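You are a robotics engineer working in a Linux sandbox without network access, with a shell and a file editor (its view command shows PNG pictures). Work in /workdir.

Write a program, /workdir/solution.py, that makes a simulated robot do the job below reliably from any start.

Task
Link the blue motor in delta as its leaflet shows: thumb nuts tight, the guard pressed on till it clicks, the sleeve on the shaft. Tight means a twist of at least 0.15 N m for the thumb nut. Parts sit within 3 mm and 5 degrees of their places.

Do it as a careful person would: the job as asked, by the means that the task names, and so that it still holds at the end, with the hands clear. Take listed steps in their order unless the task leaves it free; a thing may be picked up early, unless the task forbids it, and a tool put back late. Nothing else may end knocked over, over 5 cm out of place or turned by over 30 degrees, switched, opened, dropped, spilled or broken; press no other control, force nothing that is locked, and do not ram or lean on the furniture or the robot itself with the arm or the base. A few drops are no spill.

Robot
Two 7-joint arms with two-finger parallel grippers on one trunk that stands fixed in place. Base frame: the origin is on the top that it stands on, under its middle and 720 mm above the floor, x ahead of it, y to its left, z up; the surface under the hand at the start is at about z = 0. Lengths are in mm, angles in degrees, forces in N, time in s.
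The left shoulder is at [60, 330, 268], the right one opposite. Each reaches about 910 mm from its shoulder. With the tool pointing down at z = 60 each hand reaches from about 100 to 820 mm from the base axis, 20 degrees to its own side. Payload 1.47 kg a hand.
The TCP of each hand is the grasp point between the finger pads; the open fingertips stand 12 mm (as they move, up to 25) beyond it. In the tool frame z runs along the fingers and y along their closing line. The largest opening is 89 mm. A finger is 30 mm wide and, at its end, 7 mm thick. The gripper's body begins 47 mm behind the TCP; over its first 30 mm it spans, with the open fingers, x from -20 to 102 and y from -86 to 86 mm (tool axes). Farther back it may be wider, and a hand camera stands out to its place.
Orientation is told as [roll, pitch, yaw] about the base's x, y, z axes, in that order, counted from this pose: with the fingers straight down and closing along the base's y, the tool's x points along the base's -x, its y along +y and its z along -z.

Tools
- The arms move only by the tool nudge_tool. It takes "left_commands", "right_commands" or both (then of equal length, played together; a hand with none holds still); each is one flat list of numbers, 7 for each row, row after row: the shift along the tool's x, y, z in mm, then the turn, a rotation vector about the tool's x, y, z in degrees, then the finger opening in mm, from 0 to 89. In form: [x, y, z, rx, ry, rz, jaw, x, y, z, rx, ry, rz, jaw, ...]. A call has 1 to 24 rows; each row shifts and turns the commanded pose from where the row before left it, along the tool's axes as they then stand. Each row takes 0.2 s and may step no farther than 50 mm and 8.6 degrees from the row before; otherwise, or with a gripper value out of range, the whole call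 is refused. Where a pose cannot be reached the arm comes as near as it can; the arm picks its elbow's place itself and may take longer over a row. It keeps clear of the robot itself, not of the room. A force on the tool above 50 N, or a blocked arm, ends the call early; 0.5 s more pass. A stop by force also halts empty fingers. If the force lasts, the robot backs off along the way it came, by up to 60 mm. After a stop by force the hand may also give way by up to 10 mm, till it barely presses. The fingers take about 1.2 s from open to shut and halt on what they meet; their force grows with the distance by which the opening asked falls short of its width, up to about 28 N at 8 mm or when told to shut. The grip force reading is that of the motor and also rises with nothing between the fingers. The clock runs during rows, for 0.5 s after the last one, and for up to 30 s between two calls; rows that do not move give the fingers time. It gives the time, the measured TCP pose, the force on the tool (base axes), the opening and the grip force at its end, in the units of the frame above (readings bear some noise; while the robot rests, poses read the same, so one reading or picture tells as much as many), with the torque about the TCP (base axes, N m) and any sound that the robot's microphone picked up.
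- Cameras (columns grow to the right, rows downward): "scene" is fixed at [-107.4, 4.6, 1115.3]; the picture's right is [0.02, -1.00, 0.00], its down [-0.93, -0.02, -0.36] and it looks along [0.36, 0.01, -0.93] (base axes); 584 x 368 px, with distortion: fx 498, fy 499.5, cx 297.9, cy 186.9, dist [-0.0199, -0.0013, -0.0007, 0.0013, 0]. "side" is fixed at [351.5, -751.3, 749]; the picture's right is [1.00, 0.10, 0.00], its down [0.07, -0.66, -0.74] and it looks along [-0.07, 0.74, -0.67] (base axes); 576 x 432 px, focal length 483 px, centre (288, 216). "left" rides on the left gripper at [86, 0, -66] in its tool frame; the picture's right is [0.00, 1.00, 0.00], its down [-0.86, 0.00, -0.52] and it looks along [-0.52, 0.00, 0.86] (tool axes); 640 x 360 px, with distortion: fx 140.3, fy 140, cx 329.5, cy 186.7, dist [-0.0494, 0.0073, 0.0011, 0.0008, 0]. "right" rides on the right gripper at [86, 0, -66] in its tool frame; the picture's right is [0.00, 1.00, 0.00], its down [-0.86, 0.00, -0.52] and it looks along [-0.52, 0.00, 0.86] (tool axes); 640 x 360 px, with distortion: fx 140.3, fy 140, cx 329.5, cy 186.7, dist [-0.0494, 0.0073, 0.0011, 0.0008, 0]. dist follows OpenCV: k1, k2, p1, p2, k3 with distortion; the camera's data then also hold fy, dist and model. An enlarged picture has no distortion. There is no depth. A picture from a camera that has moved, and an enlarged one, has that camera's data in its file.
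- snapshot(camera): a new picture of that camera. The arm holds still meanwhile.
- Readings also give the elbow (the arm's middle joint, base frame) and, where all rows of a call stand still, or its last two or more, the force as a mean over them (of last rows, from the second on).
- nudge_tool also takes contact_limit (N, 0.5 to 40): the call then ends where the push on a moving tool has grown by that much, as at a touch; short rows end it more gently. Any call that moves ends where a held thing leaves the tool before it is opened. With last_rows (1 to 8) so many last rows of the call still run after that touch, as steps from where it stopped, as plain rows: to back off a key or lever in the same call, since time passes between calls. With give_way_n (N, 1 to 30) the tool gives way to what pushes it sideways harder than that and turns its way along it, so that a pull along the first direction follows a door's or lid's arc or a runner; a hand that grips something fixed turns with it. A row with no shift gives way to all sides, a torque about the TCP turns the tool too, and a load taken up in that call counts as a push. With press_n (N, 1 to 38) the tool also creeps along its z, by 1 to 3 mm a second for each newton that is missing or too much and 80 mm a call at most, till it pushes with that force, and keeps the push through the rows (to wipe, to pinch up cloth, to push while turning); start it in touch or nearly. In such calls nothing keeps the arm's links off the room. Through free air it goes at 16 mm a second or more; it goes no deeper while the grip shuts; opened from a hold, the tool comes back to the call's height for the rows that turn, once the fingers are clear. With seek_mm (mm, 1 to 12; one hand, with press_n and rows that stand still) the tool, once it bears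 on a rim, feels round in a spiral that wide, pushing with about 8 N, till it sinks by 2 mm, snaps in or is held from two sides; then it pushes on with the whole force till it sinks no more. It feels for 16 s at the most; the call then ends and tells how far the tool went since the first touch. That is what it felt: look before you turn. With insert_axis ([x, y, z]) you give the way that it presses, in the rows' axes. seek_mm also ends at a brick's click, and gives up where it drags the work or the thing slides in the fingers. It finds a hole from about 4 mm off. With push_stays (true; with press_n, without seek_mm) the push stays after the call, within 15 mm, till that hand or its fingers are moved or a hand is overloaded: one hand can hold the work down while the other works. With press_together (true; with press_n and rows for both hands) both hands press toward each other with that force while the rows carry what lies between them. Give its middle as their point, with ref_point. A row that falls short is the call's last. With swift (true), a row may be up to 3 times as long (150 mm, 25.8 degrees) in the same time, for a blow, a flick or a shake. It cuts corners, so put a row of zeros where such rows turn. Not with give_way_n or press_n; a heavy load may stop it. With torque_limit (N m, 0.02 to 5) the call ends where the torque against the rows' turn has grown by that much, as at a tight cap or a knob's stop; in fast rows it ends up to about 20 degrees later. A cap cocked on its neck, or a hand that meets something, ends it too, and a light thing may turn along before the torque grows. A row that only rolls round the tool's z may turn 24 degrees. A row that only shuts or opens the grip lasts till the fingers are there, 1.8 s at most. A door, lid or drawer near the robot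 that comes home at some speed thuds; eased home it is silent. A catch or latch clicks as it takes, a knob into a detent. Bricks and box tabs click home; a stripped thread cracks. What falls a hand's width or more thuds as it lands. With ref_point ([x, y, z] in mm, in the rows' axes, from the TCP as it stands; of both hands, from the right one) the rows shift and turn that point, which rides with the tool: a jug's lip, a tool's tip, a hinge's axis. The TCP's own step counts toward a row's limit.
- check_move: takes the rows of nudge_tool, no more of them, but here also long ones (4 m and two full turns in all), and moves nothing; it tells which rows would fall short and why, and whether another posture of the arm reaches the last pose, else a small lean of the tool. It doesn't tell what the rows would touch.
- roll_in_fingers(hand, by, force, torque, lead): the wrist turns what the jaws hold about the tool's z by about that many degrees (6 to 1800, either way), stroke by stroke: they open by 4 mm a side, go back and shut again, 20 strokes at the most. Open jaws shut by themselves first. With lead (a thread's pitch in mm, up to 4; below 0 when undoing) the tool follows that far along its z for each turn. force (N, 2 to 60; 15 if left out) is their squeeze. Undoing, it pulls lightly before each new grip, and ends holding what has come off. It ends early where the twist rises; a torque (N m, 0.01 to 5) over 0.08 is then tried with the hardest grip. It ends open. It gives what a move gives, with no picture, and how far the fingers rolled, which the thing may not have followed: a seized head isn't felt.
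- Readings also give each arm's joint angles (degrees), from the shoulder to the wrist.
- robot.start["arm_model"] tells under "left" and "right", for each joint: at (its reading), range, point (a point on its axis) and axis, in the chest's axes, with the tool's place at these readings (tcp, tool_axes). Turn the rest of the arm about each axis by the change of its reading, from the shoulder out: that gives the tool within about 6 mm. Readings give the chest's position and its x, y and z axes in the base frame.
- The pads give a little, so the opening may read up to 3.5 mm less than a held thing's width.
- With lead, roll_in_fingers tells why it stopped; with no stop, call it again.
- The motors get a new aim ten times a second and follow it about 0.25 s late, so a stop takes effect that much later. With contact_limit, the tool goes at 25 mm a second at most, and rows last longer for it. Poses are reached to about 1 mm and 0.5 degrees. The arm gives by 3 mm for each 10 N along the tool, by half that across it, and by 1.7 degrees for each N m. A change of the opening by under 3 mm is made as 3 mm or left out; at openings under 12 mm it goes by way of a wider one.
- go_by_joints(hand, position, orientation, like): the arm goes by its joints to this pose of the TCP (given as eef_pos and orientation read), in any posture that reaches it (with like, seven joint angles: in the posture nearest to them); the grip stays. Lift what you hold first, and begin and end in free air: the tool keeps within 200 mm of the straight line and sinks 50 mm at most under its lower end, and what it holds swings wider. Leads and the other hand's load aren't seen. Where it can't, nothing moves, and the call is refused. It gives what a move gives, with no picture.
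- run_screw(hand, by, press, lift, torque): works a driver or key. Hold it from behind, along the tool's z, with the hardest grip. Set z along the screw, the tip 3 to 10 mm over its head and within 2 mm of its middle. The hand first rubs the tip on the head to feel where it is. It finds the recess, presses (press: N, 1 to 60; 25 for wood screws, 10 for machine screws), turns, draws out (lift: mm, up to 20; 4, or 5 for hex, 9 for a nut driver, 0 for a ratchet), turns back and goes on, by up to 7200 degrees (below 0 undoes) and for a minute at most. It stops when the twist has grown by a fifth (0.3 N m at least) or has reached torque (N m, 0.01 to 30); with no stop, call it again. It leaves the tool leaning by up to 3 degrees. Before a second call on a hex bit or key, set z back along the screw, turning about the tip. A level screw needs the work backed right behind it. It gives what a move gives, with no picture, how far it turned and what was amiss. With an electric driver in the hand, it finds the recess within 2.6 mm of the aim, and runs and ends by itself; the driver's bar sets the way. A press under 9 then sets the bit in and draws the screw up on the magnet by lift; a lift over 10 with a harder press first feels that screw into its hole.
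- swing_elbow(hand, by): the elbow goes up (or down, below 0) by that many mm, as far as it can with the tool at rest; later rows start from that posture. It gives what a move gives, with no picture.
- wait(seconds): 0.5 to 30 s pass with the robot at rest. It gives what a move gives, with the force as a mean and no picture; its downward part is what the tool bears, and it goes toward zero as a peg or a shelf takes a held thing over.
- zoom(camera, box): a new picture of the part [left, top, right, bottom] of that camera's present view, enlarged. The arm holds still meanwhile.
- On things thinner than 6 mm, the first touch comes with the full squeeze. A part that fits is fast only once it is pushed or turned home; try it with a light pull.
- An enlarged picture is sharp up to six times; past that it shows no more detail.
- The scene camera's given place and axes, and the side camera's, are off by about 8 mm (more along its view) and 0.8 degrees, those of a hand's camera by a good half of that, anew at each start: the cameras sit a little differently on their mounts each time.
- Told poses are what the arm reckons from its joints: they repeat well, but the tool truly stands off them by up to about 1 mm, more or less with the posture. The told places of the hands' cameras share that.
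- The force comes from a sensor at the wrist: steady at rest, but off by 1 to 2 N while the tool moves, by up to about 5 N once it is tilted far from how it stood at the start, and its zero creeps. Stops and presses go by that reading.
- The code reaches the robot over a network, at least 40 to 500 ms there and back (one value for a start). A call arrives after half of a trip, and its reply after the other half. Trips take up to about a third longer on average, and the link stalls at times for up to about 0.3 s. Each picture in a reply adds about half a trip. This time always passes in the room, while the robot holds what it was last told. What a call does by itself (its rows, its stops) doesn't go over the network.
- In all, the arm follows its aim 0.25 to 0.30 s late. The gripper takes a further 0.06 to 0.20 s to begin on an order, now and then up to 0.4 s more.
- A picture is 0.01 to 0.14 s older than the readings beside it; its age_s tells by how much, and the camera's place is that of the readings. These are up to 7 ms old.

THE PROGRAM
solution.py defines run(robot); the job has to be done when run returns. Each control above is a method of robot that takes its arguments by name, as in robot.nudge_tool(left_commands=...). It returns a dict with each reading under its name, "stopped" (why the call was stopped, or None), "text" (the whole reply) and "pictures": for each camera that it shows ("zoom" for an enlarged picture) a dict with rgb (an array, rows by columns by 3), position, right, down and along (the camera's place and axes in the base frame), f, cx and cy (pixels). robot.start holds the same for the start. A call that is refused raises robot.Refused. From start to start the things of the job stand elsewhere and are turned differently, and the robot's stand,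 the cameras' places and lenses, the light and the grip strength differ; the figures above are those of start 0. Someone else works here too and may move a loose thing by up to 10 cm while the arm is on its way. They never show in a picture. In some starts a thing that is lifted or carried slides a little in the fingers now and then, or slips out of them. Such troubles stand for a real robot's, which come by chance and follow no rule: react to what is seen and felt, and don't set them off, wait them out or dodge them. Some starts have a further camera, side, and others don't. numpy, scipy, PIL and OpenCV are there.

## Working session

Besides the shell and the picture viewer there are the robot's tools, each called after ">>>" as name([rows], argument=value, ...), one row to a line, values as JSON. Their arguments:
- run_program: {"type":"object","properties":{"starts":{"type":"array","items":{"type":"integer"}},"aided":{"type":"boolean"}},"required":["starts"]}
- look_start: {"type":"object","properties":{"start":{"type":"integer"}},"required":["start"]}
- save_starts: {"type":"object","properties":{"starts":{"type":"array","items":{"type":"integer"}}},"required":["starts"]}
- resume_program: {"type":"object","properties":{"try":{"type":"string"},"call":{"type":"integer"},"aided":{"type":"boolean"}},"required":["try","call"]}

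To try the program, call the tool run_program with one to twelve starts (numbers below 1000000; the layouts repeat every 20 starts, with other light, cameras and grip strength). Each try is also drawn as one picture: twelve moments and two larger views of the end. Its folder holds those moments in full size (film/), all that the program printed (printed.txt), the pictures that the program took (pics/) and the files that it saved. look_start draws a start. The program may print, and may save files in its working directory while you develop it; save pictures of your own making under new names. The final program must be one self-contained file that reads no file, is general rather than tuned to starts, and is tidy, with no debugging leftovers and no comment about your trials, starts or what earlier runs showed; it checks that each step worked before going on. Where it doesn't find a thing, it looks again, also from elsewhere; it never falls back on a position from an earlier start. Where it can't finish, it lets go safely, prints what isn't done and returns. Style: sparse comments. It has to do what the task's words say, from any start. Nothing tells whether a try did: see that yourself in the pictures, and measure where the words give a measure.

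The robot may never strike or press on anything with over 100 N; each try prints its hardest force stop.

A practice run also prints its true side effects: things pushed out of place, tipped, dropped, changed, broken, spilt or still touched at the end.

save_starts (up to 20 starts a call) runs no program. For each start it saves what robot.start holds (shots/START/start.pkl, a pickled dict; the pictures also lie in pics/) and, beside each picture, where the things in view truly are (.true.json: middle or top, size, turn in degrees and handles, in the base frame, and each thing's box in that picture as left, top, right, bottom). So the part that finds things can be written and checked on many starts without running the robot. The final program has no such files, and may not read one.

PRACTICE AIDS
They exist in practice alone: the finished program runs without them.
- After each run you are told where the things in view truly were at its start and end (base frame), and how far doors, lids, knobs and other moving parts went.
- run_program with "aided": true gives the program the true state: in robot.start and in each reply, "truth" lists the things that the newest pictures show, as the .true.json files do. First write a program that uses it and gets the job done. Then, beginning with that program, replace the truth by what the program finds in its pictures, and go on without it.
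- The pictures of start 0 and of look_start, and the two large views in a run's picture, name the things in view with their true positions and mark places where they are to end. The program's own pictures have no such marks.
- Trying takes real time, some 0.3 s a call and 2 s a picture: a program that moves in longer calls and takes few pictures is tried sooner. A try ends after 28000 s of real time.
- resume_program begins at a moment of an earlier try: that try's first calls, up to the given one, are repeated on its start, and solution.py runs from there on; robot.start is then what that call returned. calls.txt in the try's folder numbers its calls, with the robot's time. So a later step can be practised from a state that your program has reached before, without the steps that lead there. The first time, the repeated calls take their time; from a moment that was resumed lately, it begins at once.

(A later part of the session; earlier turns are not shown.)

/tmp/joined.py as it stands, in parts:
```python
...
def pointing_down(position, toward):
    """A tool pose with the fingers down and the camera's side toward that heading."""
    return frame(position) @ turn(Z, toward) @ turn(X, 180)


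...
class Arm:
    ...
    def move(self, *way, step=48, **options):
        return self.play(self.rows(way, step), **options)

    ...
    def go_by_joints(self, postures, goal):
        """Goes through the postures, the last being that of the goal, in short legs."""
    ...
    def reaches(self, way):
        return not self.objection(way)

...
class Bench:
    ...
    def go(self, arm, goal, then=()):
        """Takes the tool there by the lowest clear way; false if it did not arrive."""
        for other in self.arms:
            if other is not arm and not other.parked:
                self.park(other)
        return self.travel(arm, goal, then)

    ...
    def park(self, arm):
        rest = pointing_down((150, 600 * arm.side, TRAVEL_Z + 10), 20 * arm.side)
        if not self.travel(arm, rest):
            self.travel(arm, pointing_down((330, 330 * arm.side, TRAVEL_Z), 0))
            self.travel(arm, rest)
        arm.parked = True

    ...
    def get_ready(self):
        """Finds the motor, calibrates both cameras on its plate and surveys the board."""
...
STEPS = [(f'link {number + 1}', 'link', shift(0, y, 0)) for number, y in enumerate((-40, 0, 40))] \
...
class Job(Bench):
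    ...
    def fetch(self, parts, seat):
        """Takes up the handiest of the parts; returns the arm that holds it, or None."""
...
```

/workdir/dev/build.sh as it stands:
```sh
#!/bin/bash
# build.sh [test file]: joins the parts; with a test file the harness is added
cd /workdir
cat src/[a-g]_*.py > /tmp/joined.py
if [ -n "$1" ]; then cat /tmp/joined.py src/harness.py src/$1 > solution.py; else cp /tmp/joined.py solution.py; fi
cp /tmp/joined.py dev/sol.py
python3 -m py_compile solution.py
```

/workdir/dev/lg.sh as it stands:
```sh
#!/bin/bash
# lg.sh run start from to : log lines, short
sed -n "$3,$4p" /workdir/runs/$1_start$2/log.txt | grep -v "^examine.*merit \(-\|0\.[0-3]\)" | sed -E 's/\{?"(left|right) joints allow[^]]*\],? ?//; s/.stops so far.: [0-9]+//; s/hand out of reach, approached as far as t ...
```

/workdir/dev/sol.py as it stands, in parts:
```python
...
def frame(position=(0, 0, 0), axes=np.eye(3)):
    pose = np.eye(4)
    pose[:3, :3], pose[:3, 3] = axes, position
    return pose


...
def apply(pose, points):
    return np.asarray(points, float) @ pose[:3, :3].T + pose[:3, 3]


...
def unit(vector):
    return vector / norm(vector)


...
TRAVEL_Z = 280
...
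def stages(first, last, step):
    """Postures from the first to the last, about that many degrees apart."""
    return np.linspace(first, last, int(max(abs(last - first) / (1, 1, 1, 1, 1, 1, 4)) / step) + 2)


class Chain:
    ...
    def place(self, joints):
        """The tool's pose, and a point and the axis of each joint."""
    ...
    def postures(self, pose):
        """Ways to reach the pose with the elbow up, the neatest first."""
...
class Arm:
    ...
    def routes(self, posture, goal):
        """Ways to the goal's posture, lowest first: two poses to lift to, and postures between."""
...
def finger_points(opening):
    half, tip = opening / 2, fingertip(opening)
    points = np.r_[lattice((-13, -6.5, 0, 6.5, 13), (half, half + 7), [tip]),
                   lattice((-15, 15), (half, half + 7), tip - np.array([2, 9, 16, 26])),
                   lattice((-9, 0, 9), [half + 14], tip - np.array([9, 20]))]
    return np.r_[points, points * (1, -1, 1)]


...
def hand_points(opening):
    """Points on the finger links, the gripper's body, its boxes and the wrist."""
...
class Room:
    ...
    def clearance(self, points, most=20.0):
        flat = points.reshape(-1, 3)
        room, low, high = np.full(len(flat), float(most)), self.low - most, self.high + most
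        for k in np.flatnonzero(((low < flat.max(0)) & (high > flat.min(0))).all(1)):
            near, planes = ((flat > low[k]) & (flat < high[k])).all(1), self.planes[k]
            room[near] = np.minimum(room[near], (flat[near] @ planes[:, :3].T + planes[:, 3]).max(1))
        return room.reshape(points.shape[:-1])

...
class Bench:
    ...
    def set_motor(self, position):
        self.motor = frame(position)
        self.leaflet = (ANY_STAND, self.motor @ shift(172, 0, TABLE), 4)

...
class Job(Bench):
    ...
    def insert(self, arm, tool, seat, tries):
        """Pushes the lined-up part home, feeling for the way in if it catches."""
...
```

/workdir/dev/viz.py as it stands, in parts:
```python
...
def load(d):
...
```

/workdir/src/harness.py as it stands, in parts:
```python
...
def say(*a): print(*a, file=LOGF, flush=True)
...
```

```bash
cd /workdir; n=$(grep -n "travel NO right \[ 432.5" runs/025_start118/log.txt | head -1 | cut -d: -f1); dev/lg.sh 025 118 $((n-8)) $((n+42)) 170
```

```text
sight_held [ 2.6 -0.  13.5] z[-0.85  0.    0.53] x-26.7
sight_held -> #666 True [ 2.5  0.  12.4] z[-0.85 -0.    0.53] x-26.8 0.55
pick -> True
line_up -> False
put_down 
  #669 t=992.5 r n=5 [398.0 -380.5 279.7] [-0.1 57.9 113.6] F [0.5 0.1 0.2] Tz -0.06 o 19.9 q 17 0 16 136 119 -73 -45 ez 561   
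  #670 t=994.5 r n=0 [592.1 -289.4 346.4] [-44.2 49.8 123.2] F [0.6 -0.2 -0.2] Tz -0.01 o 19.9 q 13 -9 10 134 80 -23 -34 ez 566 {'like': '12 -9 11 135 79 -23 -33'}  
REFUSED go_by_joints it found no way there; nothing moved
travel NO right [ 432.5 -359.    95.9] z[-0.37  0.38 -0.85] x-45.0
  #673 t=996.3 r n=1 [592.0 -289.4 346.4] [-44.2 49.8 123.2] F [0.4 -0.1 -0.3] Tz -0.02 o 19.9 q 13 -9 10 134 80 -24 -34 ez 566   
REFUSED go_by_joints it found no way there; nothing moved
travel NO right [ 432.6 -313.1   95.9] z[-0.38 -0.37 -0.85] x45.0
  #676 t=998.1 r n=1 [592.0 -289.4 346.4] [-44.2 49.8 123.2] F [0.6 -0.3 0.0] Tz 0.0 o 19.9 q 13 -9 10 134 80 -24 -34 ez 566   
REFUSED go_by_joints it found no way there; nothing moved
travel NO right [ 409.4 -368.5   95.9] z[ 0.    0.53 -0.85] x-90.0
  #679 t=1000.0 r n=1 [592.0 -289.4 346.4] [-44.2 49.8 123.2] F [0.6 -0.2 0.0] Tz -0.01 o 19.9 q 13 -9 10 134 80 -24 -34 ez 566   
REFUSED go_by_joints it found no way there; nothing moved
travel NO right [ 409.7 -303.5   95.9] z[-0.   -0.53 -0.85] x90.0
  #682 t=1001.8 r n=1 [592.0 -289.4 346.4] [-44.2 49.8 123.2] F [0.6 -0.2 -0.2] Tz -0.02 o 19.9 q 13 -9 10 134 80 -24 -34 ez 566   
REFUSED go_by_joints it found no way there; nothing moved
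travel NO right [ 433.5 -188.1   95.9] z[-0.38 -0.37 -0.85] x45.0
  #685 t=1003.7 r n=1 [592.0 -289.3 346.4] [-44.2 49.8 123.2] F [0.7 -0.3 0.2] Tz 0.0 o 19.9 q 13 -9 10 134 80 -24 -34 ez 566   
REFUSED go_by_joints it found no way there; nothing moved
  #687 t=1005.2 r n=1 [592.0 -289.4 346.3] [-44.2 49.8 123.2] F [0.6 -0.3 0.0] Tz 0.0 o 19.9 q 13 -9 10 134 80 -24 -34 ez 566   
REFUSED go_by_joints it found no way there; nothing moved
travel NO right [ 386.7 -312.9   95.9] z[ 0.37 -0.38 -0.85] x135.0
  #690 t=1007.1 r n=1 [592.0 -289.4 346.4] [-44.2 49.8 123.2] F [0.5 -0.4 -0.1] Tz 0.01 o 19.9 q 13 -9 10 134 80 -24 -34 ez 566   
REFUSED go_by_joints it found no way there; nothing moved
  #692 t=1008.7 r n=1 [592.0 -289.4 346.4] [-44.2 49.8 123.2] F [0.6 -0.3 0.1] Tz 0.0 o 19.9 q 13 -9 10 134 80 -24 -34 ez 566   
  #693 t=1012.7 r n=0 [639.1 -310.1 501.5] [87.9 38.4 -90.9] F [0.4 -0.8 -0.1] Tz 0.08 o 19.9 q 3 -9 1 134 7 -33 -57 ez 566 {'like': '-0 -9 4 134 6 -34 -56'}  
  #694 t=1015.6 r n=0 [579.5 -249.1 431.0] [75.7 -37.8 -54.7] F [0.8 -0.5 0.0] Tz 0.08 o 19.9 q -11 -9 -4 134 -68 -44 -79 ez 566 {'like': '-13 -9 -1 134 -68 -44 -79'}  
  #695 t=1018.3 r n=0 [386.0 -358.9 229.5] [-0.2 -31.8 44.8] F [0.2 -0.5 0.5] Tz 0.01 o 19.9 q -26 -9 -7 134 -142 -54 -100 ez 566 {'like': '-26 -9 -7 134 -142 -54 -101'} 
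  #697 t=1019.9 r n=3 [386.7 -358.5 96.6] [0.2 -32.3 45.2] F [0.2 -0.1 0.0] Tz 0.0 o 19.9 q -28 8 -11 147 -119 -39 -137 ez 552   
  #698 t=1022.8 r n=6 [399.1 -347.1 48.1] [-0.2 -32.3 45.0] F [0.3 -0.2 0.3] Tz 0.0 o 19.9 q -30 16 -8 151 -101 -35 -157 ez 535 {cl6}  
  #699 t=1024.7 r n=6 [399.2 -346.7 38.4] [-0.2 -32.3 45.0] F [0.3 -0.1 3.9] Tz 0.02 o 19.9 q -30 18 -7 152 -98 -34 -161 ez 531 {cl4}  
  #700 t=1026.1 r n=1 [399.6 -347.2 38.0] [-0.3 -32.4 45.1] F [2.1 -1.3 2.7] Tz -0.02 o 30.0 q -30 18 -7 152 -97 -34 -162 ez 531   
  #701 t=1027.7 r n=4 [385.8 -358.6 95.1] [-0.4 -32.0 45.0] F [0.4 0.2 0.5] Tz -0.02 o 30.0 q -28 7 -11 148 -118 -38 -138 ez 553   
put_down -> [ 401.4 -344.1   19.4] z[ 0.71  0.7  -0.  ] x30.7
  #702 check right : row 1 (row 1: joint 5 7 at its end (1 is at the shoulder); short by 136.0 mm and 42.0 degrees; other posture)
  #704 t=1029.3 r n=1 [385.8 -358.4 94.7] [-0.4 -32.0 45.0] F [0.6 0.0 0.4] Tz -0.01 o 30.0 q -28 7 -11 148 -118 -38 -138 ez 553   
  #705 t=1031.4 r n=0 [328.1 -735.4 246.8] [10.6 -42.2 -94.1] F [0.9 0.0 0.5] Tz -0.09 o 30.0 q -48 -16 -8 144 -60 20 -94 ez 564 {'like': '-50 -16 -5 144 -59 20 -95'}  
  #706 t=1033.6 r n=0 [150.2 -599.8 290.0] [0.1 0.0 160.0] F [0.5 0.2 0.2] Tz -0.02 o 30.0 q -73 -39 1 140 1 78 -52 ez 529 {'like': '-72 -39 0 140 0 78 -52'}  
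  #708 t=1034.9 r n=1 [150.3 -600.1 289.8] [0.0 -0.1 160.1] F [0.1 0.0 0.5] Tz -0.01 o 30.0 q -73 -39 1 140 0 78 -52 ez 530   
  #711 t=1036.5 l n=1 [149.9 600.2 290.5] [0.1 -0.3 -159.8] F [0.1 -1.2 -0.6] Tz 0.0 o 44.9 q -72 -38 1 140 0 79 -52 ez 530   
  #712 t=1039.4 l n=0 [396.5 401.1 277.2] [0.0 -0.1 166.2] F [-0.1 -1.0 -0.3] Tz 0.0 o 44.9 q -12 -26 0 134 0 72 -26 ez 554 {'like': '-13 -26 1 134 0 72 -26'}  
  #713 t=1042.3 l n=0 [332.3 32.6 250.4] [0.1 0.1 132.2] F [-0.1 -1.0 -0.4] Tz 0.0 o 44.9 q 46 -14 2 128 0 66 -1 ez 565 {'like': '47 -13 0 127 0 66 -0'}  
  #715 t=1043.6 l n=1 [331.4 31.6 250.4] [0.1 0.1 132.2] F [0.1 -1.2 -0.4] Tz 0.0 o 44.9 q 46 -14 2 127 0 66 -0 ez 565   
sight_motor -> #716 True [352.5  10.  155.9] z[-0. -0.  1.] x-0.4 0.91
tighten_left_nut -> #717 False 0.18
attempt -> False
attempt ======== thumb nut 6 t=1043.6 real=1378 cpu=118
```

```bash
cd /workdir; grep -n -i "go_by_joints" runs/025_start118/calls.txt | sed -n '1,3p'; cat > /tmp/ref.py <<'E'
import sys; sys.path.insert(0,'/workdir/dev')
from sol import *
import pickle
np.set_printoptions(precision=0,suppress=True,linewidth=200)
class R: pass
r=R(); r.start=pickle.load(open('/workdir/shots/18/start.pkl','rb'))
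j=Job(r); j.set_motor((353,10,155.4)); arm=j.arms[1]
def pose(p,z,xh):
    z=unit(np.array(z,float)); h=np.array([np.cos(np.radians(xh)),np.sin(np.radians(xh)),0]); x=unit(h-Z*(h@z)/z[2]); return frame(p,np.c_[x,np.cross(z,x),z])
def leg(a,b):
    P=np.array([arm.chain.place(q)[0][:3,3] for q in np.linspace(a,b,30)])
    d=unit(P[-1]-P[0]); dev=norm((P-P[0])-np.outer((P-P[0])@d,d),axis=1).max()
    return f'{a} -> {b} end {P[-1]} dev {dev:.0f} sink {min(P[0,2],P[-1,2])-P[:,2].min():.0f} rise {P[:,2].max()-max(P[0,2],P[-1,2]):.0f}'
for q,goals in (((13,-9,10,134,80,-24,-34),[((432.5,-359,95.9),(-0.37,0.38,-0.85),-45),((432.6,-313,95.9),(-0.38,-0.37,-0.85),45),((409.4,-368.5,95.9),(0,0.53,-0.85),-90),((386.7,-312.9,95.9),(0.37,-0.38,-0.85),135)]),
                ((-38,-9,-10,140,-123,-67,54),[((391.7,49.8,200.7),(-0.62,0,-0.79),-0.4),((355,50,200.7),(0.62,0,-0.79),179.6),((373.2,31.5,200.7),(0,0.62,-0.79),-90.4)])):
    arm.joints=np.array(q,float); arm.aim=arm.pose=arm.chain.place(arm.joints)[0]
    room=j.room(); pts=np.r_[hand_points(20),finger_points(20)]
    for g in goals:
        goal=pose(*g); print('goal',g)
        for posture in arm.chain.postures(goal)[:2]:
            for start,end,ps in arm.routes(posture,goal):
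                way=[arm.chain.place(x)[0] for a,b in zip(ps,ps[1:]) for x in stages(a,b,4)]
                spare=room.clearance(np.array([apply(p,pts) for p in way]),40).min(1)
                needed = 25 if start[2, 3] < TRAVEL_Z - 1 else min(25, spare[0] - 3, spare[-1] - 3)
                if spare.min()<needed: continue
                st=[ps[0]]+[x for a,b in zip(ps,ps[1:]) for x in stages(a,b,75)[1:]]
                for a,b in zip(st,st[1:]): print('    ',leg(a,b))
                print('   --'); break
E
python3 /tmp/ref.py; python3 - <<'E'
import pickle
s=pickle.load(open('/workdir/shots/18/start.pkl','rb')); print(s['arm_model']['right']['range'])
E
```

```text
6:6 6.3 s go_by_joints
7:7 8.6 s go_by_joints
13:13 12.9 s go_by_joints
goal ((432.5, -359, 95.9), (-0.37, 0.38, -0.85), -45)
     [ 13.  -9.  10. 134.  80. -24. -34.] -> [  6. -19.   5. 133.  40.  26. -18.] end [ 565. -207.  359.] dev 35 sink 0 rise 14
     [  6. -19.   5. 133.  40.  26. -18.] -> [ -2. -29.   0. 132.   0.  77.  -3.] end [ 391. -339.  301.] dev 20 sink 0 rise 0
     [ -2. -29.   0. 132.   0.  77.  -3.] -> [-16.   2.   1. 106.  16.  99.  29.] end [ 432. -359.  280.] dev 1 sink 0 rise 0
   --
goal ((432.6, -313, 95.9), (-0.38, -0.37, -0.85), 45)
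     [ 13.  -9.  10. 134.  80. -24. -34.] -> [ 13.  -3.   5. 123.  32.  34. -31.] end [ 574. -121.  275.] dev 52 sink 0 rise 1
     [ 13.  -3.   5. 123.  32.  34. -31.] -> [ 14.   3.  -1. 113. -16.  92. -28.] end [ 433. -313.  230.] dev 45 sink 18 rise 0
   --
goal ((409.4, -368.5, 95.9), (0, 0.53, -0.85), -90)
     [ 13.  -9.  10. 134.  80. -24. -34.] -> [ -5. -10.   5. 136.  56.  23.   8.] end [ 583. -314.  259.] dev 20 sink 0 rise 0
     [ -5. -10.   5. 136.  56.  23.   8.] -> [-23. -10.  -0. 138.  31.  69.  50.] end [ 409. -368.  180.] dev 17 sink 0 rise 0
   --
goal ((386.7, -312.9, 95.9), (0.37, -0.38, -0.85), 135)
     [ 13.  -9.  10. 134.  80. -24. -34.] -> [  8. -14.   9. 150.  11.   2. -52.] end [ 535. -194.  241.] dev 34 sink 0 rise 0
     [  8. -14.   9. 150.  11.   2. -52.] -> [  4. -20.   9. 166. -59.  28. -71.] end [ 387. -313.   96.] dev 32 sink 0 rise 0
   --
     [ 13.  -9.  10. 134.  80. -24. -34.] -> [ 32.   6.   5. 148. 119. -38. 136.] end [ 387. -313.   96.] dev 35 sink 0 rise 0
   --
goal ((391.7, 49.8, 200.7), (-0.62, 0, -0.79), -0.4)
     [ -38.   -9.  -10.  140. -123.  -67.   54.] -> [-20. -19.  -5. 136. -62.   5.  51.] end [ 562. -510.  385.] dev 40 sink 0 rise 0
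     [-20. -19.  -5. 136. -62.   5.  51.] -> [ -2. -29.   0. 132.   0.  77.  47.] end [ 391. -339.  301.] dev 32 sink 0 rise 0
     [ -2. -29.   0. 132.   0.  77.  47.] -> [ 35.  32.   4.  68.  22. 110.  41.] end [392.  50. 280.] dev 58 sink 0 rise 15
   --
goal ((355, 50, 200.7), (0.62, 0, -0.79), 179.6)
     [ -38.   -9.  -10.  140. -123.  -67.   54.] -> [ 12.  -7.  -4. 137. -88. -11. -13.] end [ 543. -140.  259.] dev 41 sink 0 rise 0
     [ 12.  -7.  -4. 137. -88. -11. -13.] -> [ 61.  -4.   2. 135. -52.  44. -79.] end [355.  50. 201.] dev 50 sink 0 rise 0
   --
goal ((373.2, 31.5, 200.7), (0, 0.62, -0.79), -90.4)
     [ -38.   -9.  -10.  140. -123.  -67.   54.] -> [-11. -10.  -8. 140. -65. -32.  67.] end [ 587. -318.  366.] dev 6 sink 0 rise 0
     [-11. -10.  -8. 140. -65. -32.  67.] -> [ 16. -11.  -5. 139.  -8.   2.  81.] end [ 598. -213.  310.] dev 30 sink 0 rise 3
     [ 16. -11.  -5. 139.  -8.   2.  81.] -> [ 44. -11.  -3. 139.  50.  37.  94.] end [373.  31. 230.] dev 30 sink 1 rise 0
   --
[[-175.0, 175.0], [-116.0, 118.0], [-175.0, 175.0], [-3.0, 181.0], [-175.0, 175.0], [-95.0, 178.0], [-175.0, 175.0]]
```

```bash
cd /workdir; cat > src/t_refuse.py <<'E'
def _work(self):
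    self.set_motor((353, 10, 155.4))
    for arm in self.arms:
        arm.move(frame((*arm.aim[:2, 3], TRAVEL_Z + 10), arm.aim[:3, :3]))
    self.park(self.arms[0]); arm = self.arms[1]; self.park(arm)
    def to(q, step=75):
        q = np.array(q, float); return arm.go_by_joints([arm.joints, q], arm.chain.place(q)[0])
    def cart(q):
        way = [arm.chain.place(x)[0] for x in stages(arm.joints, np.array(q, float), 8)[1:]]
        return arm.reaches(way) and arm.move(*way)
    A = np.array((13, -9, 10, 134, 80, -24, -34.))
    for B in ((6, -19, 5, 133, 40, 26, -18), (13, -3, 5, 123, 32, 34, -31), (-5, -10, 5, 136, 56, 23, 8), (8, -14, 9, 150, 11, 2, -52)):
        B = np.array(B, float)
        say('TO A', to(A) or cart(A))
        r = to(B); say('DIRECT', B, r)
        if r: continue
        for t in (0.25, 0.5, 0.75, 1):
            r = to(A + t * (B - A)); say('PART', t, r)
        say('TO A', to(A) or cart(A))
        say('CART', cart(B), arm.joints)
    self.steps = []
Job.work = _work
E
dev/build.sh t_refuse.py
```

```text
(no output)
```

>>> run_program(starts=[18], aided=true)

```text
start 18: the program ran to its end; ended at 36 s after 25 calls; force stops 0; side effects: none; picture: runs/026_start18/film.png
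truly, at the start (base frame, mm): blue strap link middle [220.0, 76.0, 13.0], turned -68.0 degrees; blue strap link middle [296.0, 235.0, 15.0], turned -90.0 degrees; blue strap link middle [296.0, 285.0, 15.0], turned -90.0 degrees; shaft sleeve middle [296.0, -263.0, 21.0], turned 85.0 degrees; thumb nut middle [237.0, -115.0, 21.0], turned -124.0 degrees; thumb nut middle [474.0, -261.0, 21.0], turned -173.0 degrees; thumb nut middle [322.0, -195.0, 21.0], turned -145.0 degrees; thumb nut middle [461.0, -71.0, 21.0], turned -47.0 degrees; thumb nut middle [416.0, -418.0, 12.0], turned -35.0 degrees; thumb nut middle [353.0, -300.0, 21.0], turned 24.0 degrees; clear guard middle [413.0, 266.0, 39.0], turned 47.0 degrees; blue motor middle [353.0, 2.0, 89.0], turned -90.0 degrees; motor kit board middle [358.0, 0.0, 7.0], turned -90.0 degrees
truly, at the end (base frame, mm): blue strap link middle [220.0, 76.0, 13.0], turned -68.0 degrees; blue strap link middle [296.0, 235.0, 15.0], turned -90.0 degrees; blue strap link middle [296.0, 285.0, 15.0], turned -90.0 degrees; shaft sleeve middle [296.0, -263.0, 21.0], turned 85.0 degrees; thumb nut middle [237.0, -115.0, 21.0], turned -124.0 degrees; thumb nut middle [474.0, -261.0, 21.0], turned -173.0 degrees; thumb nut middle [322.0, -195.0, 21.0], turned -145.0 degrees; thumb nut middle [461.0, -71.0, 21.0], turned -47.0 degrees; thumb nut middle [416.0, -418.0, 12.0], turned -35.0 degrees; thumb nut middle [353.0, -300.0, 21.0], turned 24.0 degrees; clear guard middle [413.0, 266.0, 39.0], turned 47.0 degrees; motor leaflet middle [617.0, 3.0, 133.0], turned -87.0 degrees; blue motor middle [353.0, 2.0, 89.0], turned -90.0 degrees; motor kit board middle [358.0, 0.0, 7.0], turned -90.0 degrees
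Done: the motor is linked in delta, with guard and sleeve on.
```

```bash
cd /workdir; dev/lg.sh 026 18 1 200 190
```

```text
  #1 t=1.4 l n=3 [293.9 128.0 289.9] [0.1 0.2 0.2] F [0.3 -0.2 0.2] Tz 0.0 o 88.8 q 46 -34 -4 137 -2 77 -137 ez 541   
  #2 t=2.7 r n=3 [285.8 -145.9 289.3] [-0.1 0.1 0.0] F [-0.3 -0.2 -0.4] Tz 0.01 o 88.8 q 49 -38 -7 139 -4 78 -136 ez 532   
  #3 check left : row 1 (row 1: meets the robot's body; short by 188.0 mm and 61.0 degrees; other posture)
  #5 t=4.3 l n=1 [293.7 127.9 289.8] [0.0 0.1 0.1] F [0.1 0.0 0.0] Tz 0.0 o 88.8 q 46 -34 -4 137 -2 77 -137 ez 541   
  #6 t=6.5 l n=0 [345.7 409.5 290.7] [-0.1 0.3 100.3] F [-0.3 -0.1 0.2] Tz 0.0 o 88.8 q -14 -36 -2 139 -1 78 -94 ez 535 {'like': '-13 -36 -2 139 -1 78 -94'}  
  #7 t=8.6 l n=0 [149.5 600.3 289.4] [0.0 -0.1 -159.7] F [0.1 -0.1 -0.1] Tz 0.0 o 88.8 q -73 -39 1 140 0 78 -52 ez 530 {'like': '-72 -39 0 140 0 78 -52'}  
  #9 t=10.1 l n=1 [150.9 599.9 290.8] [0.0 0.1 -160.3] F [0.7 0.0 -0.2] Tz 0.0 o 88.8 q -72 -39 1 140 1 78 -52 ez 529   
  #10 check right : row 1 (row 1: meets the robot's body; short by 174.0 mm and 59.0 degrees; other posture)
  #12 t=11.7 r n=1 [286.0 -146.0 289.9] [0.0 0.0 0.0] F [0.0 -0.2 -0.1] Tz 0.0 o 88.8 q 49 -38 -7 139 -4 78 -136 ez 532   
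  #13 t=13.8 r n=0 [336.3 -410.1 290.0] [-0.2 0.2 -100.2] F [0.0 -0.2 0.0] Tz 0.01 o 88.8 q -10 -38 -4 140 -3 78 -93 ez 531 {'like': '-12 -38 -3 140 -2 78 -94'}  
  #14 t=16.1 r n=0 [149.1 -600.2 290.3] [0.0 0.0 160.0] F [0.9 0.0 0.1] Tz 0.01 o 88.8 q -73 -39 1 140 0 78 -52 ez 529 {'like': '-72 -39 0 140 0 78 -52'}  
  #16 t=17.4 r n=1 [151.1 -599.4 289.2] [0.0 0.0 160.0] F [0.1 -0.2 -0.1] Tz 0.0 o 88.8 q -72 -39 1 140 1 78 -52 ez 529   
  #17 t=19.4 r n=0 [522.9 -507.7 358.8] [-8.0 46.3 165.7] F [-0.1 -0.1 -0.2] Tz 0.15 o 88.8 q -28 -24 4 137 39 27 -42 ez 557 {'like': '-30 -24 5 137 40 27 -43'}  
  #18 t=21.4 r n=0 [591.6 -285.2 348.4] [-44.2 50.4 123.7] F [0.0 -0.2 -0.5] Tz 0.2 o 88.8 q 11 -9 11 134 80 -24 -34 ez 565 {'like': '13 -9 10 134 80 -24 -34'}  
TO A True
  #19 t=23.4 r n=0 [565.4 -206.1 360.5] [-30.2 38.4 168.4] F [0.4 -0.1 -0.3] Tz 0.15 o 88.8 q 5 -19 6 133 41 26 -18 ez 562 {'like': '6 -19 5 133 40 26 -18'}  
DIRECT [  6. -19.   5. 133.  40.  26. -18.] True
  #20 t=25.5 r n=0 [592.3 -284.9 349.2] [-44.6 50.2 123.1] F [0.3 -0.5 -0.5] Tz 0.25 o 88.8 q 12 -9 11 134 80 -24 -34 ez 565 {'like': '13 -9 10 134 80 -24 -34'}  
TO A True
  #21 t=27.6 r n=0 [575.6 -121.1 280.2] [-14.5 31.2 -157.7] F [0.1 -0.3 0.2] Tz 0.07 o 88.8 q 8 -3 10 123 32 34 -31 ez 563 {'like': '13 -3 5 123 32 34 -31'}  
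DIRECT [ 13.  -3.   5. 123.  32.  34. -31.] True
  #22 t=29.7 r n=0 [591.7 -284.9 349.3] [-44.3 50.1 123.5] F [-0.1 -0.3 -0.1] Tz 0.23 o 88.8 q 12 -9 10 134 81 -24 -35 ez 566 {'like': '13 -9 10 134 80 -24 -34'}  
TO A True
  #23 t=31.6 r n=0 [582.6 -308.6 263.3] [-43.4 5.8 123.3] F [0.2 -0.2 -0.2] Tz 0.15 o 88.8 q -3 -10 3 136 56 23 8 ez 566 {'like': '-5 -10 5 136 56 23 8'}  
DIRECT [ -5. -10.   5. 136.  56.  23.   8.] True
  #24 t=33.5 r n=0 [592.0 -284.5 348.3] [-44.4 50.2 123.5] F [0.2 -0.1 -0.2] Tz 0.19 o 88.8 q 12 -9 11 134 79 -24 -33 ez 565 {'like': '13 -9 10 134 80 -24 -34'}  
TO A True
  #25 t=35.9 r n=0 [537.5 -201.4 237.9] [31.9 28.8 -113.2] F [0.2 -0.2 -0.4] Tz 0.14 o 88.8 q 6 -14 11 150 11 2 -52 ez 565 {'like': '8 -14 9 150 11 2 -52'}  
DIRECT [  8. -14.   9. 150.  11.   2. -52.] True
END real=20 cpu=1
```

```bash
cd /workdir; dev/lg.sh 025 115 786 830 170 | grep -v "^travel\|check"; echo ......; dev/lg.sh 025 115 228 238 170; echo ......; dev/lg.sh 025 115 930 975 170 | grep -v "check"
```

```text
  #761 t=1132.5 r n=1 [584.7 -316.1 364.0] [-41.9 60.9 148.4] F [1.2 0.2 -0.5] Tz 0.01 o 19.1 q -12 -10 -7 140 -66 -33 68 ez 566   
REFUSED go_by_joints it found no way there; nothing moved
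  #764 t=1134.5 r n=1 [584.7 -316.1 364.0] [-41.9 60.9 148.4] F [1.4 0.1 -0.5] Tz 0.02 o 19.1 q -12 -10 -7 140 -66 -33 68 ez 566   
REFUSED go_by_joints it found no way there; nothing moved
  #766 t=1136.0 r n=1 [584.7 -316.1 364.0] [-41.9 60.9 148.4] F [1.2 -0.1 -0.2] Tz 0.05 o 19.1 q -12 -10 -7 140 -66 -33 68 ez 566   
  #767 t=1139.2 r n=0 [580.0 -401.8 114.9] [-37.3 6.4 103.1] F [0.8 -0.3 -0.4] Tz 0.02 o 19.1 q -52 15 34 142 -40 -12 94 ez 539 {'like': '-52 15 33 142 -41 -12 95'}  
  #768 t=1140.8 r n=0 [548.1 -398.4 59.3] [-23.3 -13.1 80.2] F [-1.0 -3.7 -2.2] Tz 0.11 o 0.0 q -65 24 48 142 -26 1 106 ez 523 {'like': '-92 40 73 144 -15 9 122'} {'stopp
look_for_dropped WARN
  #769 t=1143.5 r n=9 [548.6 -391.9 232.8] [-24.0 -12.5 81.0] F [0.7 0.0 -0.5] Tz 0.0 o 59.7 q -121 26 113 136 -22 32 107 ez 541   
examine -> #771 nut [ 530.7 -434.6    9.6] tilt 90 x-82 merit 0.91
put_down -> [ 534.1 -423.6    9.6] z[-0.29 -0.96  0.  ] x72.9
  #780 t=1161.7 r n=1 [548.6 -391.9 232.7] [-23.9 -12.6 81.1] F [0.7 -0.1 -0.5] Tz 0.01 o 59.7 q -121 26 113 136 -22 32 107 ez 540   
  #781 t=1164.2 r n=0 [313.9 -601.3 129.9] [16.3 -3.3 118.4] F [0.3 0.0 -0.3] Tz -0.02 o 59.7 q -93 -6 53 138 -11 55 28 ez 563 {'like': '-97 -6 57 138 -11 55 28'}  
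  #782 t=1166.8 r n=0 [150.1 -599.8 290.0] [-0.3 0.1 160.0] F [0.6 -0.3 -0.5] Tz -0.02 o 59.7 q -73 -39 1 140 1 79 -52 ez 530 {'like': '-72 -39 0 140 0 78 -52'}  
  #784 t=1168.1 r n=1 [150.1 -599.8 290.0] [0.1 0.1 160.0] F [0.6 0.0 -0.6] Tz -0.02 o 59.7 q -73 -39 1 140 1 78 -52 ez 529   
  #787 t=1170.5 l n=1 [150.1 600.5 290.1] [0.1 -0.1 -159.9] F [1.2 -1.1 -0.4] Tz 0.02 o 44.7 q -73 -38 1 140 0 79 -52 ez 530   
  #788 t=1173.5 l n=0 [396.0 402.2 277.1] [0.1 0.0 166.2] F [1.4 -0.8 -0.2] Tz 0.02 o 44.7 q -12 -26 -0 134 0 72 -26 ez 554 {'like': '-13 -26 1 134 0 72 -26'}  
  #789 t=1175.7 l n=0 [331.1 32.4 249.9] [0.1 -0.1 132.4] F [1.4 -1.1 -0.6] Tz 0.02 o 44.7 q 46 -14 2 128 0 66 -0 ez 565 {'like': '47 -13 0 127 0 66 -0'}  
  #791 t=1177.7 l n=1 [334.5 32.3 249.7] [-0.2 0.2 132.5] F [1.2 -0.9 0.1] Tz 0.02 o 44.7 q 46 -13 2 127 0 66 -0 ez 565   
sight_motor -> #792 True [353.   10.  154.7] z[-0. -0.  1.] x-0.4 0.87
tighten_left_nut -> #793 False 0.27
attempt -> False
attempt ======== thumb nut 5 t=1177.7 real=1515 cpu=197
  #796 t=1185.9 l n=1 [334.5 32.3 249.7] [-0.2 0.2 132.5] F [1.3 -1.0 0.0] Tz 0.02 o 44.7 q 46 -13 2 127 0 66 -0 ez 565   
  #797 t=1188.2 l n=0 [397.1 403.3 276.3] [0.0 0.1 166.2] F [1.3 -0.9 -0.2] Tz 0.02 o 44.7 q -12 -26 0 134 0 72 -26 ez 554 {'like': '-13 -26 1 134 0 72 -26'}  
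  #798 t=1190.5 l n=0 [149.7 599.8 289.8] [-0.1 0.0 -159.9] F [1.4 -0.9 -0.3] Tz 0.03 o 44.7 q -73 -39 1 140 0 78 -52 ez 529 {'like': '-72 -39 0 140 0 78 -52'}  
  #800 t=1191.9 l n=1 [150.2 599.7 289.9] [-0.2 -0.1 -159.9] F [1.4 -0.9 -0.3] Tz 0.02 o 44.7 q -73 -39 1 140 0 78 -52 ez 529   
  #803 t=1194.3 r n=1 [150.1 -599.8 290.0] [0.1 0.1 160.0] F [0.6 -0.3 -0.6] Tz -0.01 o 29.6 q -73 -39 1 140 1 78 -52 ez 529   
  #804 t=1197.0 r n=0 [518.8 -474.1 81.7] [-0.1 51.9 -107.2] F [1.3 0.4 -0.6] Tz 0.12 o 29.6 q -44 29 8 113 48 70 -140 ez 499 {'like': '-44 29 7 113 48 70 -140'}  
  #806 t=1198.3 r n=1 [518.5 -475.2 81.6] [-0.1 51.8 -107.3] F [1.3 0.0 -0.3] Tz 0.14 o 29.6 q -44 29 8 113 48 70 -140 ez 499   
......
sight_held -> #236 True [-18.6  -0.   19.5] z[1.   0.01 0.09] x-89.6 0.92
pick -> True
line_up -> False
put_down 
  #239 t=278.6 l n=3 [198.2 123.6 229.8] [0.0 6.1 20.3] F [0.3 -0.2 -0.3] Tz -0.01 o 15.9 q 53 -45 -2 153 5 74 -109 ez 513   
  #240 t=281.4 l n=0 [595.5 200.0 335.0] [-52.4 9.0 91.5] F [2.4 0.5 0.2] Tz -0.04 o 15.9 q 18 -12 -8 135 -49 6 -29 ez 565 {'like': '18 -12 -8 135 -49 7 -28'}  
REFUSED go_by_joints it found no way there; nothing moved
  #242 t=283.0 l n=1 [595.3 199.9 335.2] [-52.4 9.1 91.4] F [2.4 0.5 0.1] Tz -0.04 o 15.9 q 18 -12 -8 135 -48 6 -29 ez 565   
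  #243 t=285.4 l n=0 [562.4 339.3 152.5] [-14.1 16.5 114.2] F [1.5 0.1 -0.2] Tz -0.03 o 15.9 q 4 2 -7 135 23 26 -86 ez 559 {'like': '-1 2 -2 135 23 26 -86'}  
  #244 t=287.9 l n=0 [562.7 341.0 83.6] [0.4 55.3 135.3] F [2.4 0.6 0.4] Tz -0.27 o 15.9 q -18 16 2 135 96 46 -144 ez 535 {'like': '-20 16 5 135 95 45 -143'}  
  #246 t=289.6 l n=1 [562.2 340.7 84.6] [0.7 55.1 135.3] F [2.3 0.5 0.1] Tz -0.26 o 15.9 q -18 16 2 135 95 46 -143 ez 536   
......
  #901 t=1373.0 r n=1 [190.1 -65.0 28.1] [-0.1 58.1 -52.3] F [1.3 0.5 0.0] Tz 0.16 o 20.3 q 27 45 -12 143 -105 -64 -10 ez 440   
  #902 t=1374.6 r n=4 [207.0 -88.4 80.1] [0.2 58.0 -52.4] F [1.4 0.3 -0.4] Tz 0.14 o 20.3 q 27 35 -18 144 -114 -68 -2 ez 480   
sight_held [ 2.1 -0.  13.6] z[-0.85  0.    0.53] x26.9
sight_held -> #903 True [ 2.2  0.  12.5] z[-0.85  0.    0.53] x26.7 0.63
pick -> True
line_up -> False
put_down 
  #906 t=1407.8 r n=5 [206.8 -87.8 280.0] [0.2 58.0 -52.3] F [1.0 0.0 -0.6] Tz 0.07 o 20.3 q 33 0 -20 138 -128 -81 39 ez 561   
  #907 t=1410.0 r n=0 [464.2 -13.6 336.5] [48.8 44.3 -69.9] F [1.4 0.4 -0.7] Tz 0.08 o 20.3 q 32 -10 -15 136 -85 -28 27 ez 565 {'like': '32 -10 -14 136 -86 -28 27'}  
REFUSED go_by_joints it found no way there; nothing moved
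travel NO right [ 433.9 -311.6   95.7] z[-0.38 -0.38 -0.85] x45.0
  #910 t=1411.9 r n=1 [464.2 -13.7 336.4] [48.8 44.3 -69.8] F [1.3 0.1 -0.7] Tz 0.11 o 20.3 q 32 -10 -15 136 -85 -28 27 ez 565   
REFUSED go_by_joints it found no way there; nothing moved
travel NO right [ 433.9 -358.2   95.7] z[-0.38  0.38 -0.85] x-45.0
  #913 t=1413.9 r n=1 [464.2 -13.7 336.4] [48.8 44.3 -69.8] F [1.1 0.4 -0.9] Tz 0.07 o 20.3 q 32 -10 -15 136 -85 -28 27 ez 565   
REFUSED go_by_joints it found no way there; nothing moved
travel NO right [ 410.6 -302.    95.7] z[ 0.   -0.53 -0.85] x90.0
  #916 t=1415.9 r n=1 [464.2 -13.7 336.4] [48.8 44.3 -69.8] F [1.2 0.3 -0.6] Tz 0.09 o 20.3 q 32 -10 -15 136 -85 -28 27 ez 565   
REFUSED go_by_joints it found no way there; nothing moved
travel NO right [ 410.6 -367.8   95.7] z[-0.    0.53 -0.85] x-90.0
  #919 t=1417.9 r n=1 [464.2 -13.7 336.4] [48.8 44.3 -69.8] F [1.2 0.5 -0.8] Tz 0.06 o 20.3 q 32 -10 -15 136 -85 -28 27 ez 565   
REFUSED go_by_joints it found no way there; nothing moved
travel NO right [ 434.6 -186.6   95.7] z[-0.38 -0.38 -0.85] x45.0
  #922 t=1419.8 r n=1 [464.2 -13.7 336.4] [48.8 44.3 -69.8] F [1.3 0.3 -0.8] Tz 0.1 o 20.3 q 32 -10 -15 136 -85 -28 27 ez 565   
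REFUSED go_by_joints it found no way there; nothing moved
  #924 t=1421.8 r n=1 [464.2 -13.7 336.4] [48.8 44.3 -69.8] F [1.2 0.2 -0.8] Tz 0.09 o 20.3 q 32 -10 -15 136 -85 -28 27 ez 565   
  #925 t=1426.4 r n=0 [563.1 -43.1 379.3] [-70.6 36.9 135.3] F [1.2 0.7 -0.8] Tz -0.01 o 20.3 q 34 -4 -9 140 -16 -31 62 ez 564 {'like': '31 -4 -7 140 -18 -32 64'}  
  #926 t=1430.0 r n=0 [581.2 -202.7 263.0] [-55.2 -34.5 69.5] F [1.0 0.0 -0.8] Tz -0.02 o 20.0 q 23 1 8 144 50 -35 100 ez 560 {'like': '30 1 1 144 50 -35 100'}  
  #927 t=1432.8 r n=0 [387.1 -312.0 95.6] [0.1 -32.3 -45.0] F [0.6 0.0 -0.6] Tz -0.05 o 20.0 q 28 6 10 149 117 -38 138 ez 554 {'like': '29 6 9 149 118 -38 137'}  
  #929 t=1434.2 r n=1 [387.1 -310.9 95.7] [0.1 -32.3 -44.9] F [0.4 0.3 -0.6] Tz -0.06 o 20.0 q 28 6 10 149 118 -38 138 ez 553   
  #930 t=1437.1 r n=6 [398.7 -323.5 47.7] [0.0 -32.2 -45.0] F [0.8 0.4 -0.7] Tz -0.09 o 20.0 q 29 15 6 152 100 -34 157 ez 537 {cl6}  
  #931 t=1439.7 r n=6 [399.3 -324.1 38.4] [0.0 -32.2 -45.0] F [0.7 0.1 -0.2] Tz -0.06 o 20.0 q 30 17 6 153 96 -34 162 ez 533 {cl4} {'stopped': ' 6 (right hand): force by 
  #932 t=1441.3 r n=1 [399.3 -324.1 38.4] [0.0 -32.2 -45.0] F [0.6 0.2 -0.4] Tz -0.07 o 29.9 q 30 17 6 153 96 -34 162 ez 533   
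  #933 t=1442.7 r n=3 [387.0 -311.4 95.6] [0.0 -32.1 -45.1] F [0.4 0.6 -0.8] Tz -0.1 o 29.9 q 27 6 10 149 118 -38 137 ez 553   
put_down -> [ 402.5 -326.8   19.2] z[ 0.71 -0.71 -0.  ] x44.7
  #936 t=1444.4 r n=1 [387.1 -311.4 95.3] [-0.1 -32.0 -45.2] F [0.8 0.3 -0.6] Tz -0.08 o 29.9 q 27 7 10 148 118 -38 137 ez 553   
  #937 t=1447.3 r n=0 [524.4 -462.9 244.9] [-39.7 -18.1 76.3] F [0.8 0.0 -0.7] Tz 0.0 o 29.9 q -22 -16 5 145 59 20 43 ez 564 {'like': '-22 -16 5 145 59 20 43'}  
  #938 t=1450.1 r n=0 [149.8 -600.2 290.5] [0.0 0.2 160.0] F [0.8 -0.5 -0.8] Tz -0.03 o 29.9 q -73 -39 1 140 1 78 -52 ez 529 {'like': '-72 -39 0 140 0 78 -52'}  
  #940 t=1451.5 r n=1 [150.1 -600.1 290.0] [0.0 0.1 160.0] F [0.8 -0.1 -0.4] Tz -0.02 o 29.9 q -73 -39 1 140 1 78 -52 ez 529   
  #943 t=1453.2 l n=1 [150.2 599.7 289.9] [-0.2 -0.1 -159.9] F [0.9 -0.9 -0.1] Tz 0.02 o 44.7 q -72 -39 1 140 0 78 -52 ez 529   
  #944 t=1455.5 l n=0 [396.7 401.1 276.7] [-0.1 0.3 166.0] F [0.9 -1.0 0.0] Tz 0.02 o 44.7 q -12 -26 0 134 0 72 -26 ez 554 {'like': '-13 -26 1 134 0 72 -26'}  
  #945 t=1458.4 l n=0 [333.0 33.6 250.1] [0.1 0.0 132.6] F [0.8 -1.1 0.3] Tz 0.02 o 44.7 q 45 -14 2 128 1 66 -0 ez 565 {'like': '47 -13 0 127 0 66 -0'}  
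  #947 t=1459.7 l n=1 [332.3 32.2 250.1] [0.1 0.0 132.6] F [1.1 -1.1 0.2] Tz 0.02 o 44.7 q 45 -13 2 127 1 66 -0 ez 565   
sight_motor -> #948 True [353.    9.9 154.8] z[-0. -0.  1.] x-0.4 0.88
tighten_left_nut -> #949 False 0.26
attempt -> False
```

```bash
cd /workdir; cat > src/t_refuse.py <<'E'
def _work(self):
    self.get_ready(); arm = self.arms[1]
    parts = [p for p in self.parts if p.kind == 'nut' and p.tilt < 5]
    self.arms[0].shoulder = self.arms[0].shoulder + 2000 * Y
    assert self.fetch(parts, STEPS[3][2]) is arm
    self.go(arm, pointing_down((400, -350, 290), 0))
    def to(q, step=75):
        q = np.array(q, float); return arm.go_by_joints([arm.joints, q], arm.chain.place(q)[0])
    def cart(q):
        way = [arm.chain.place(x)[0] for x in stages(arm.joints, np.array(q, float), 8)[1:]]
        return arm.reaches(way) and arm.move(*way)
    A = np.array((13, -9, 10, 134, 80, -24, -34.))
    for B in ((6, -19, 5, 133, 40, 26, -18), (13, -3, 5, 123, 32, 34, -31), (-5, -10, 5, 136, 56, 23, 8), (8, -14, 9, 150, 11, 2, -52)):
        B = np.array(B, float)
        say('TO A', to(A) or cart(A) and to(A))
        r = to(B); say('DIRECT', B, r)
        if r: continue
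        for t in (0.25, 0.5, 0.75, 1):
            r = to(A + t * (B - A)); say('PART', t, r)
        say('TO A', to(A) or cart(A) and to(A))
        say('CART', cart(B), arm.joints)
    self.steps = []
Job.work = _work
Job.stand_clear = lambda self: None
E
dev/build.sh t_refuse.py
```

```text
(no output)
```

>>> run_program(starts=[18], aided=true)

```text
start 18: the program ran to its end; ended at 219 s after 206 calls; force stops 0; side effects: mt nut0 is still touched; picture: runs/027_start18/film.png
truly, at the start (base frame, mm): blue strap link middle [220.0, 76.0, 13.0], turned -68.0 degrees; blue strap link middle [296.0, 235.0, 15.0], turned -90.0 degrees; blue strap link middle [296.0, 285.0, 15.0], turned -90.0 degrees; shaft sleeve middle [296.0, -263.0, 21.0], turned 85.0 degrees; thumb nut middle [237.0, -115.0, 21.0], turned -124.0 degrees; thumb nut middle [474.0, -261.0, 21.0], turned -173.0 degrees; thumb nut middle [322.0, -195.0, 21.0], turned -145.0 degrees; thumb nut middle [461.0, -71.0, 21.0], turned -47.0 degrees; thumb nut middle [416.0, -418.0, 12.0], turned -35.0 degrees; thumb nut middle [353.0, -300.0, 21.0], turned 24.0 degrees; clear guard middle [413.0, 266.0, 39.0], turned 47.0 degrees; blue motor middle [353.0, 2.0, 89.0], turned -90.0 degrees; motor kit board middle [358.0, 0.0, 7.0], turned -90.0 degrees
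truly, at the end (base frame, mm): blue strap link middle [220.0, 76.0, 13.0], turned -68.0 degrees; blue strap link middle [296.0, 235.0, 15.0], turned -90.0 degrees; blue strap link middle [296.0, 285.0, 15.0], turned -90.0 degrees; shaft sleeve middle [296.0, -263.0, 21.0], turned 78.0 degrees; thumb nut middle [553.0, -198.0, 217.0], turned -139.0 degrees; thumb nut middle [474.0, -261.0, 21.0], turned -173.0 degrees; thumb nut middle [322.0, -195.0, 21.0], turned -145.0 degrees; thumb nut middle [461.0, -71.0, 21.0], turned -47.0 degrees; thumb nut middle [416.0, -418.0, 12.0], turned -35.0 degrees; thumb nut middle [353.0, -300.0, 21.0], turned 23.0 degrees; clear guard middle [413.0, 266.0, 39.0], turned 47.0 degrees; motor leaflet middle [617.0, 3.0, 133.0], turned -87.0 degrees; blue motor middle [353.0, 2.0, 89.0], turned -90.0 degrees; motor kit board middle [358.0, 0.0, 7.0], turned -90.0 degrees
Done: the motor is linked in delta, with guard and sleeve on.
```

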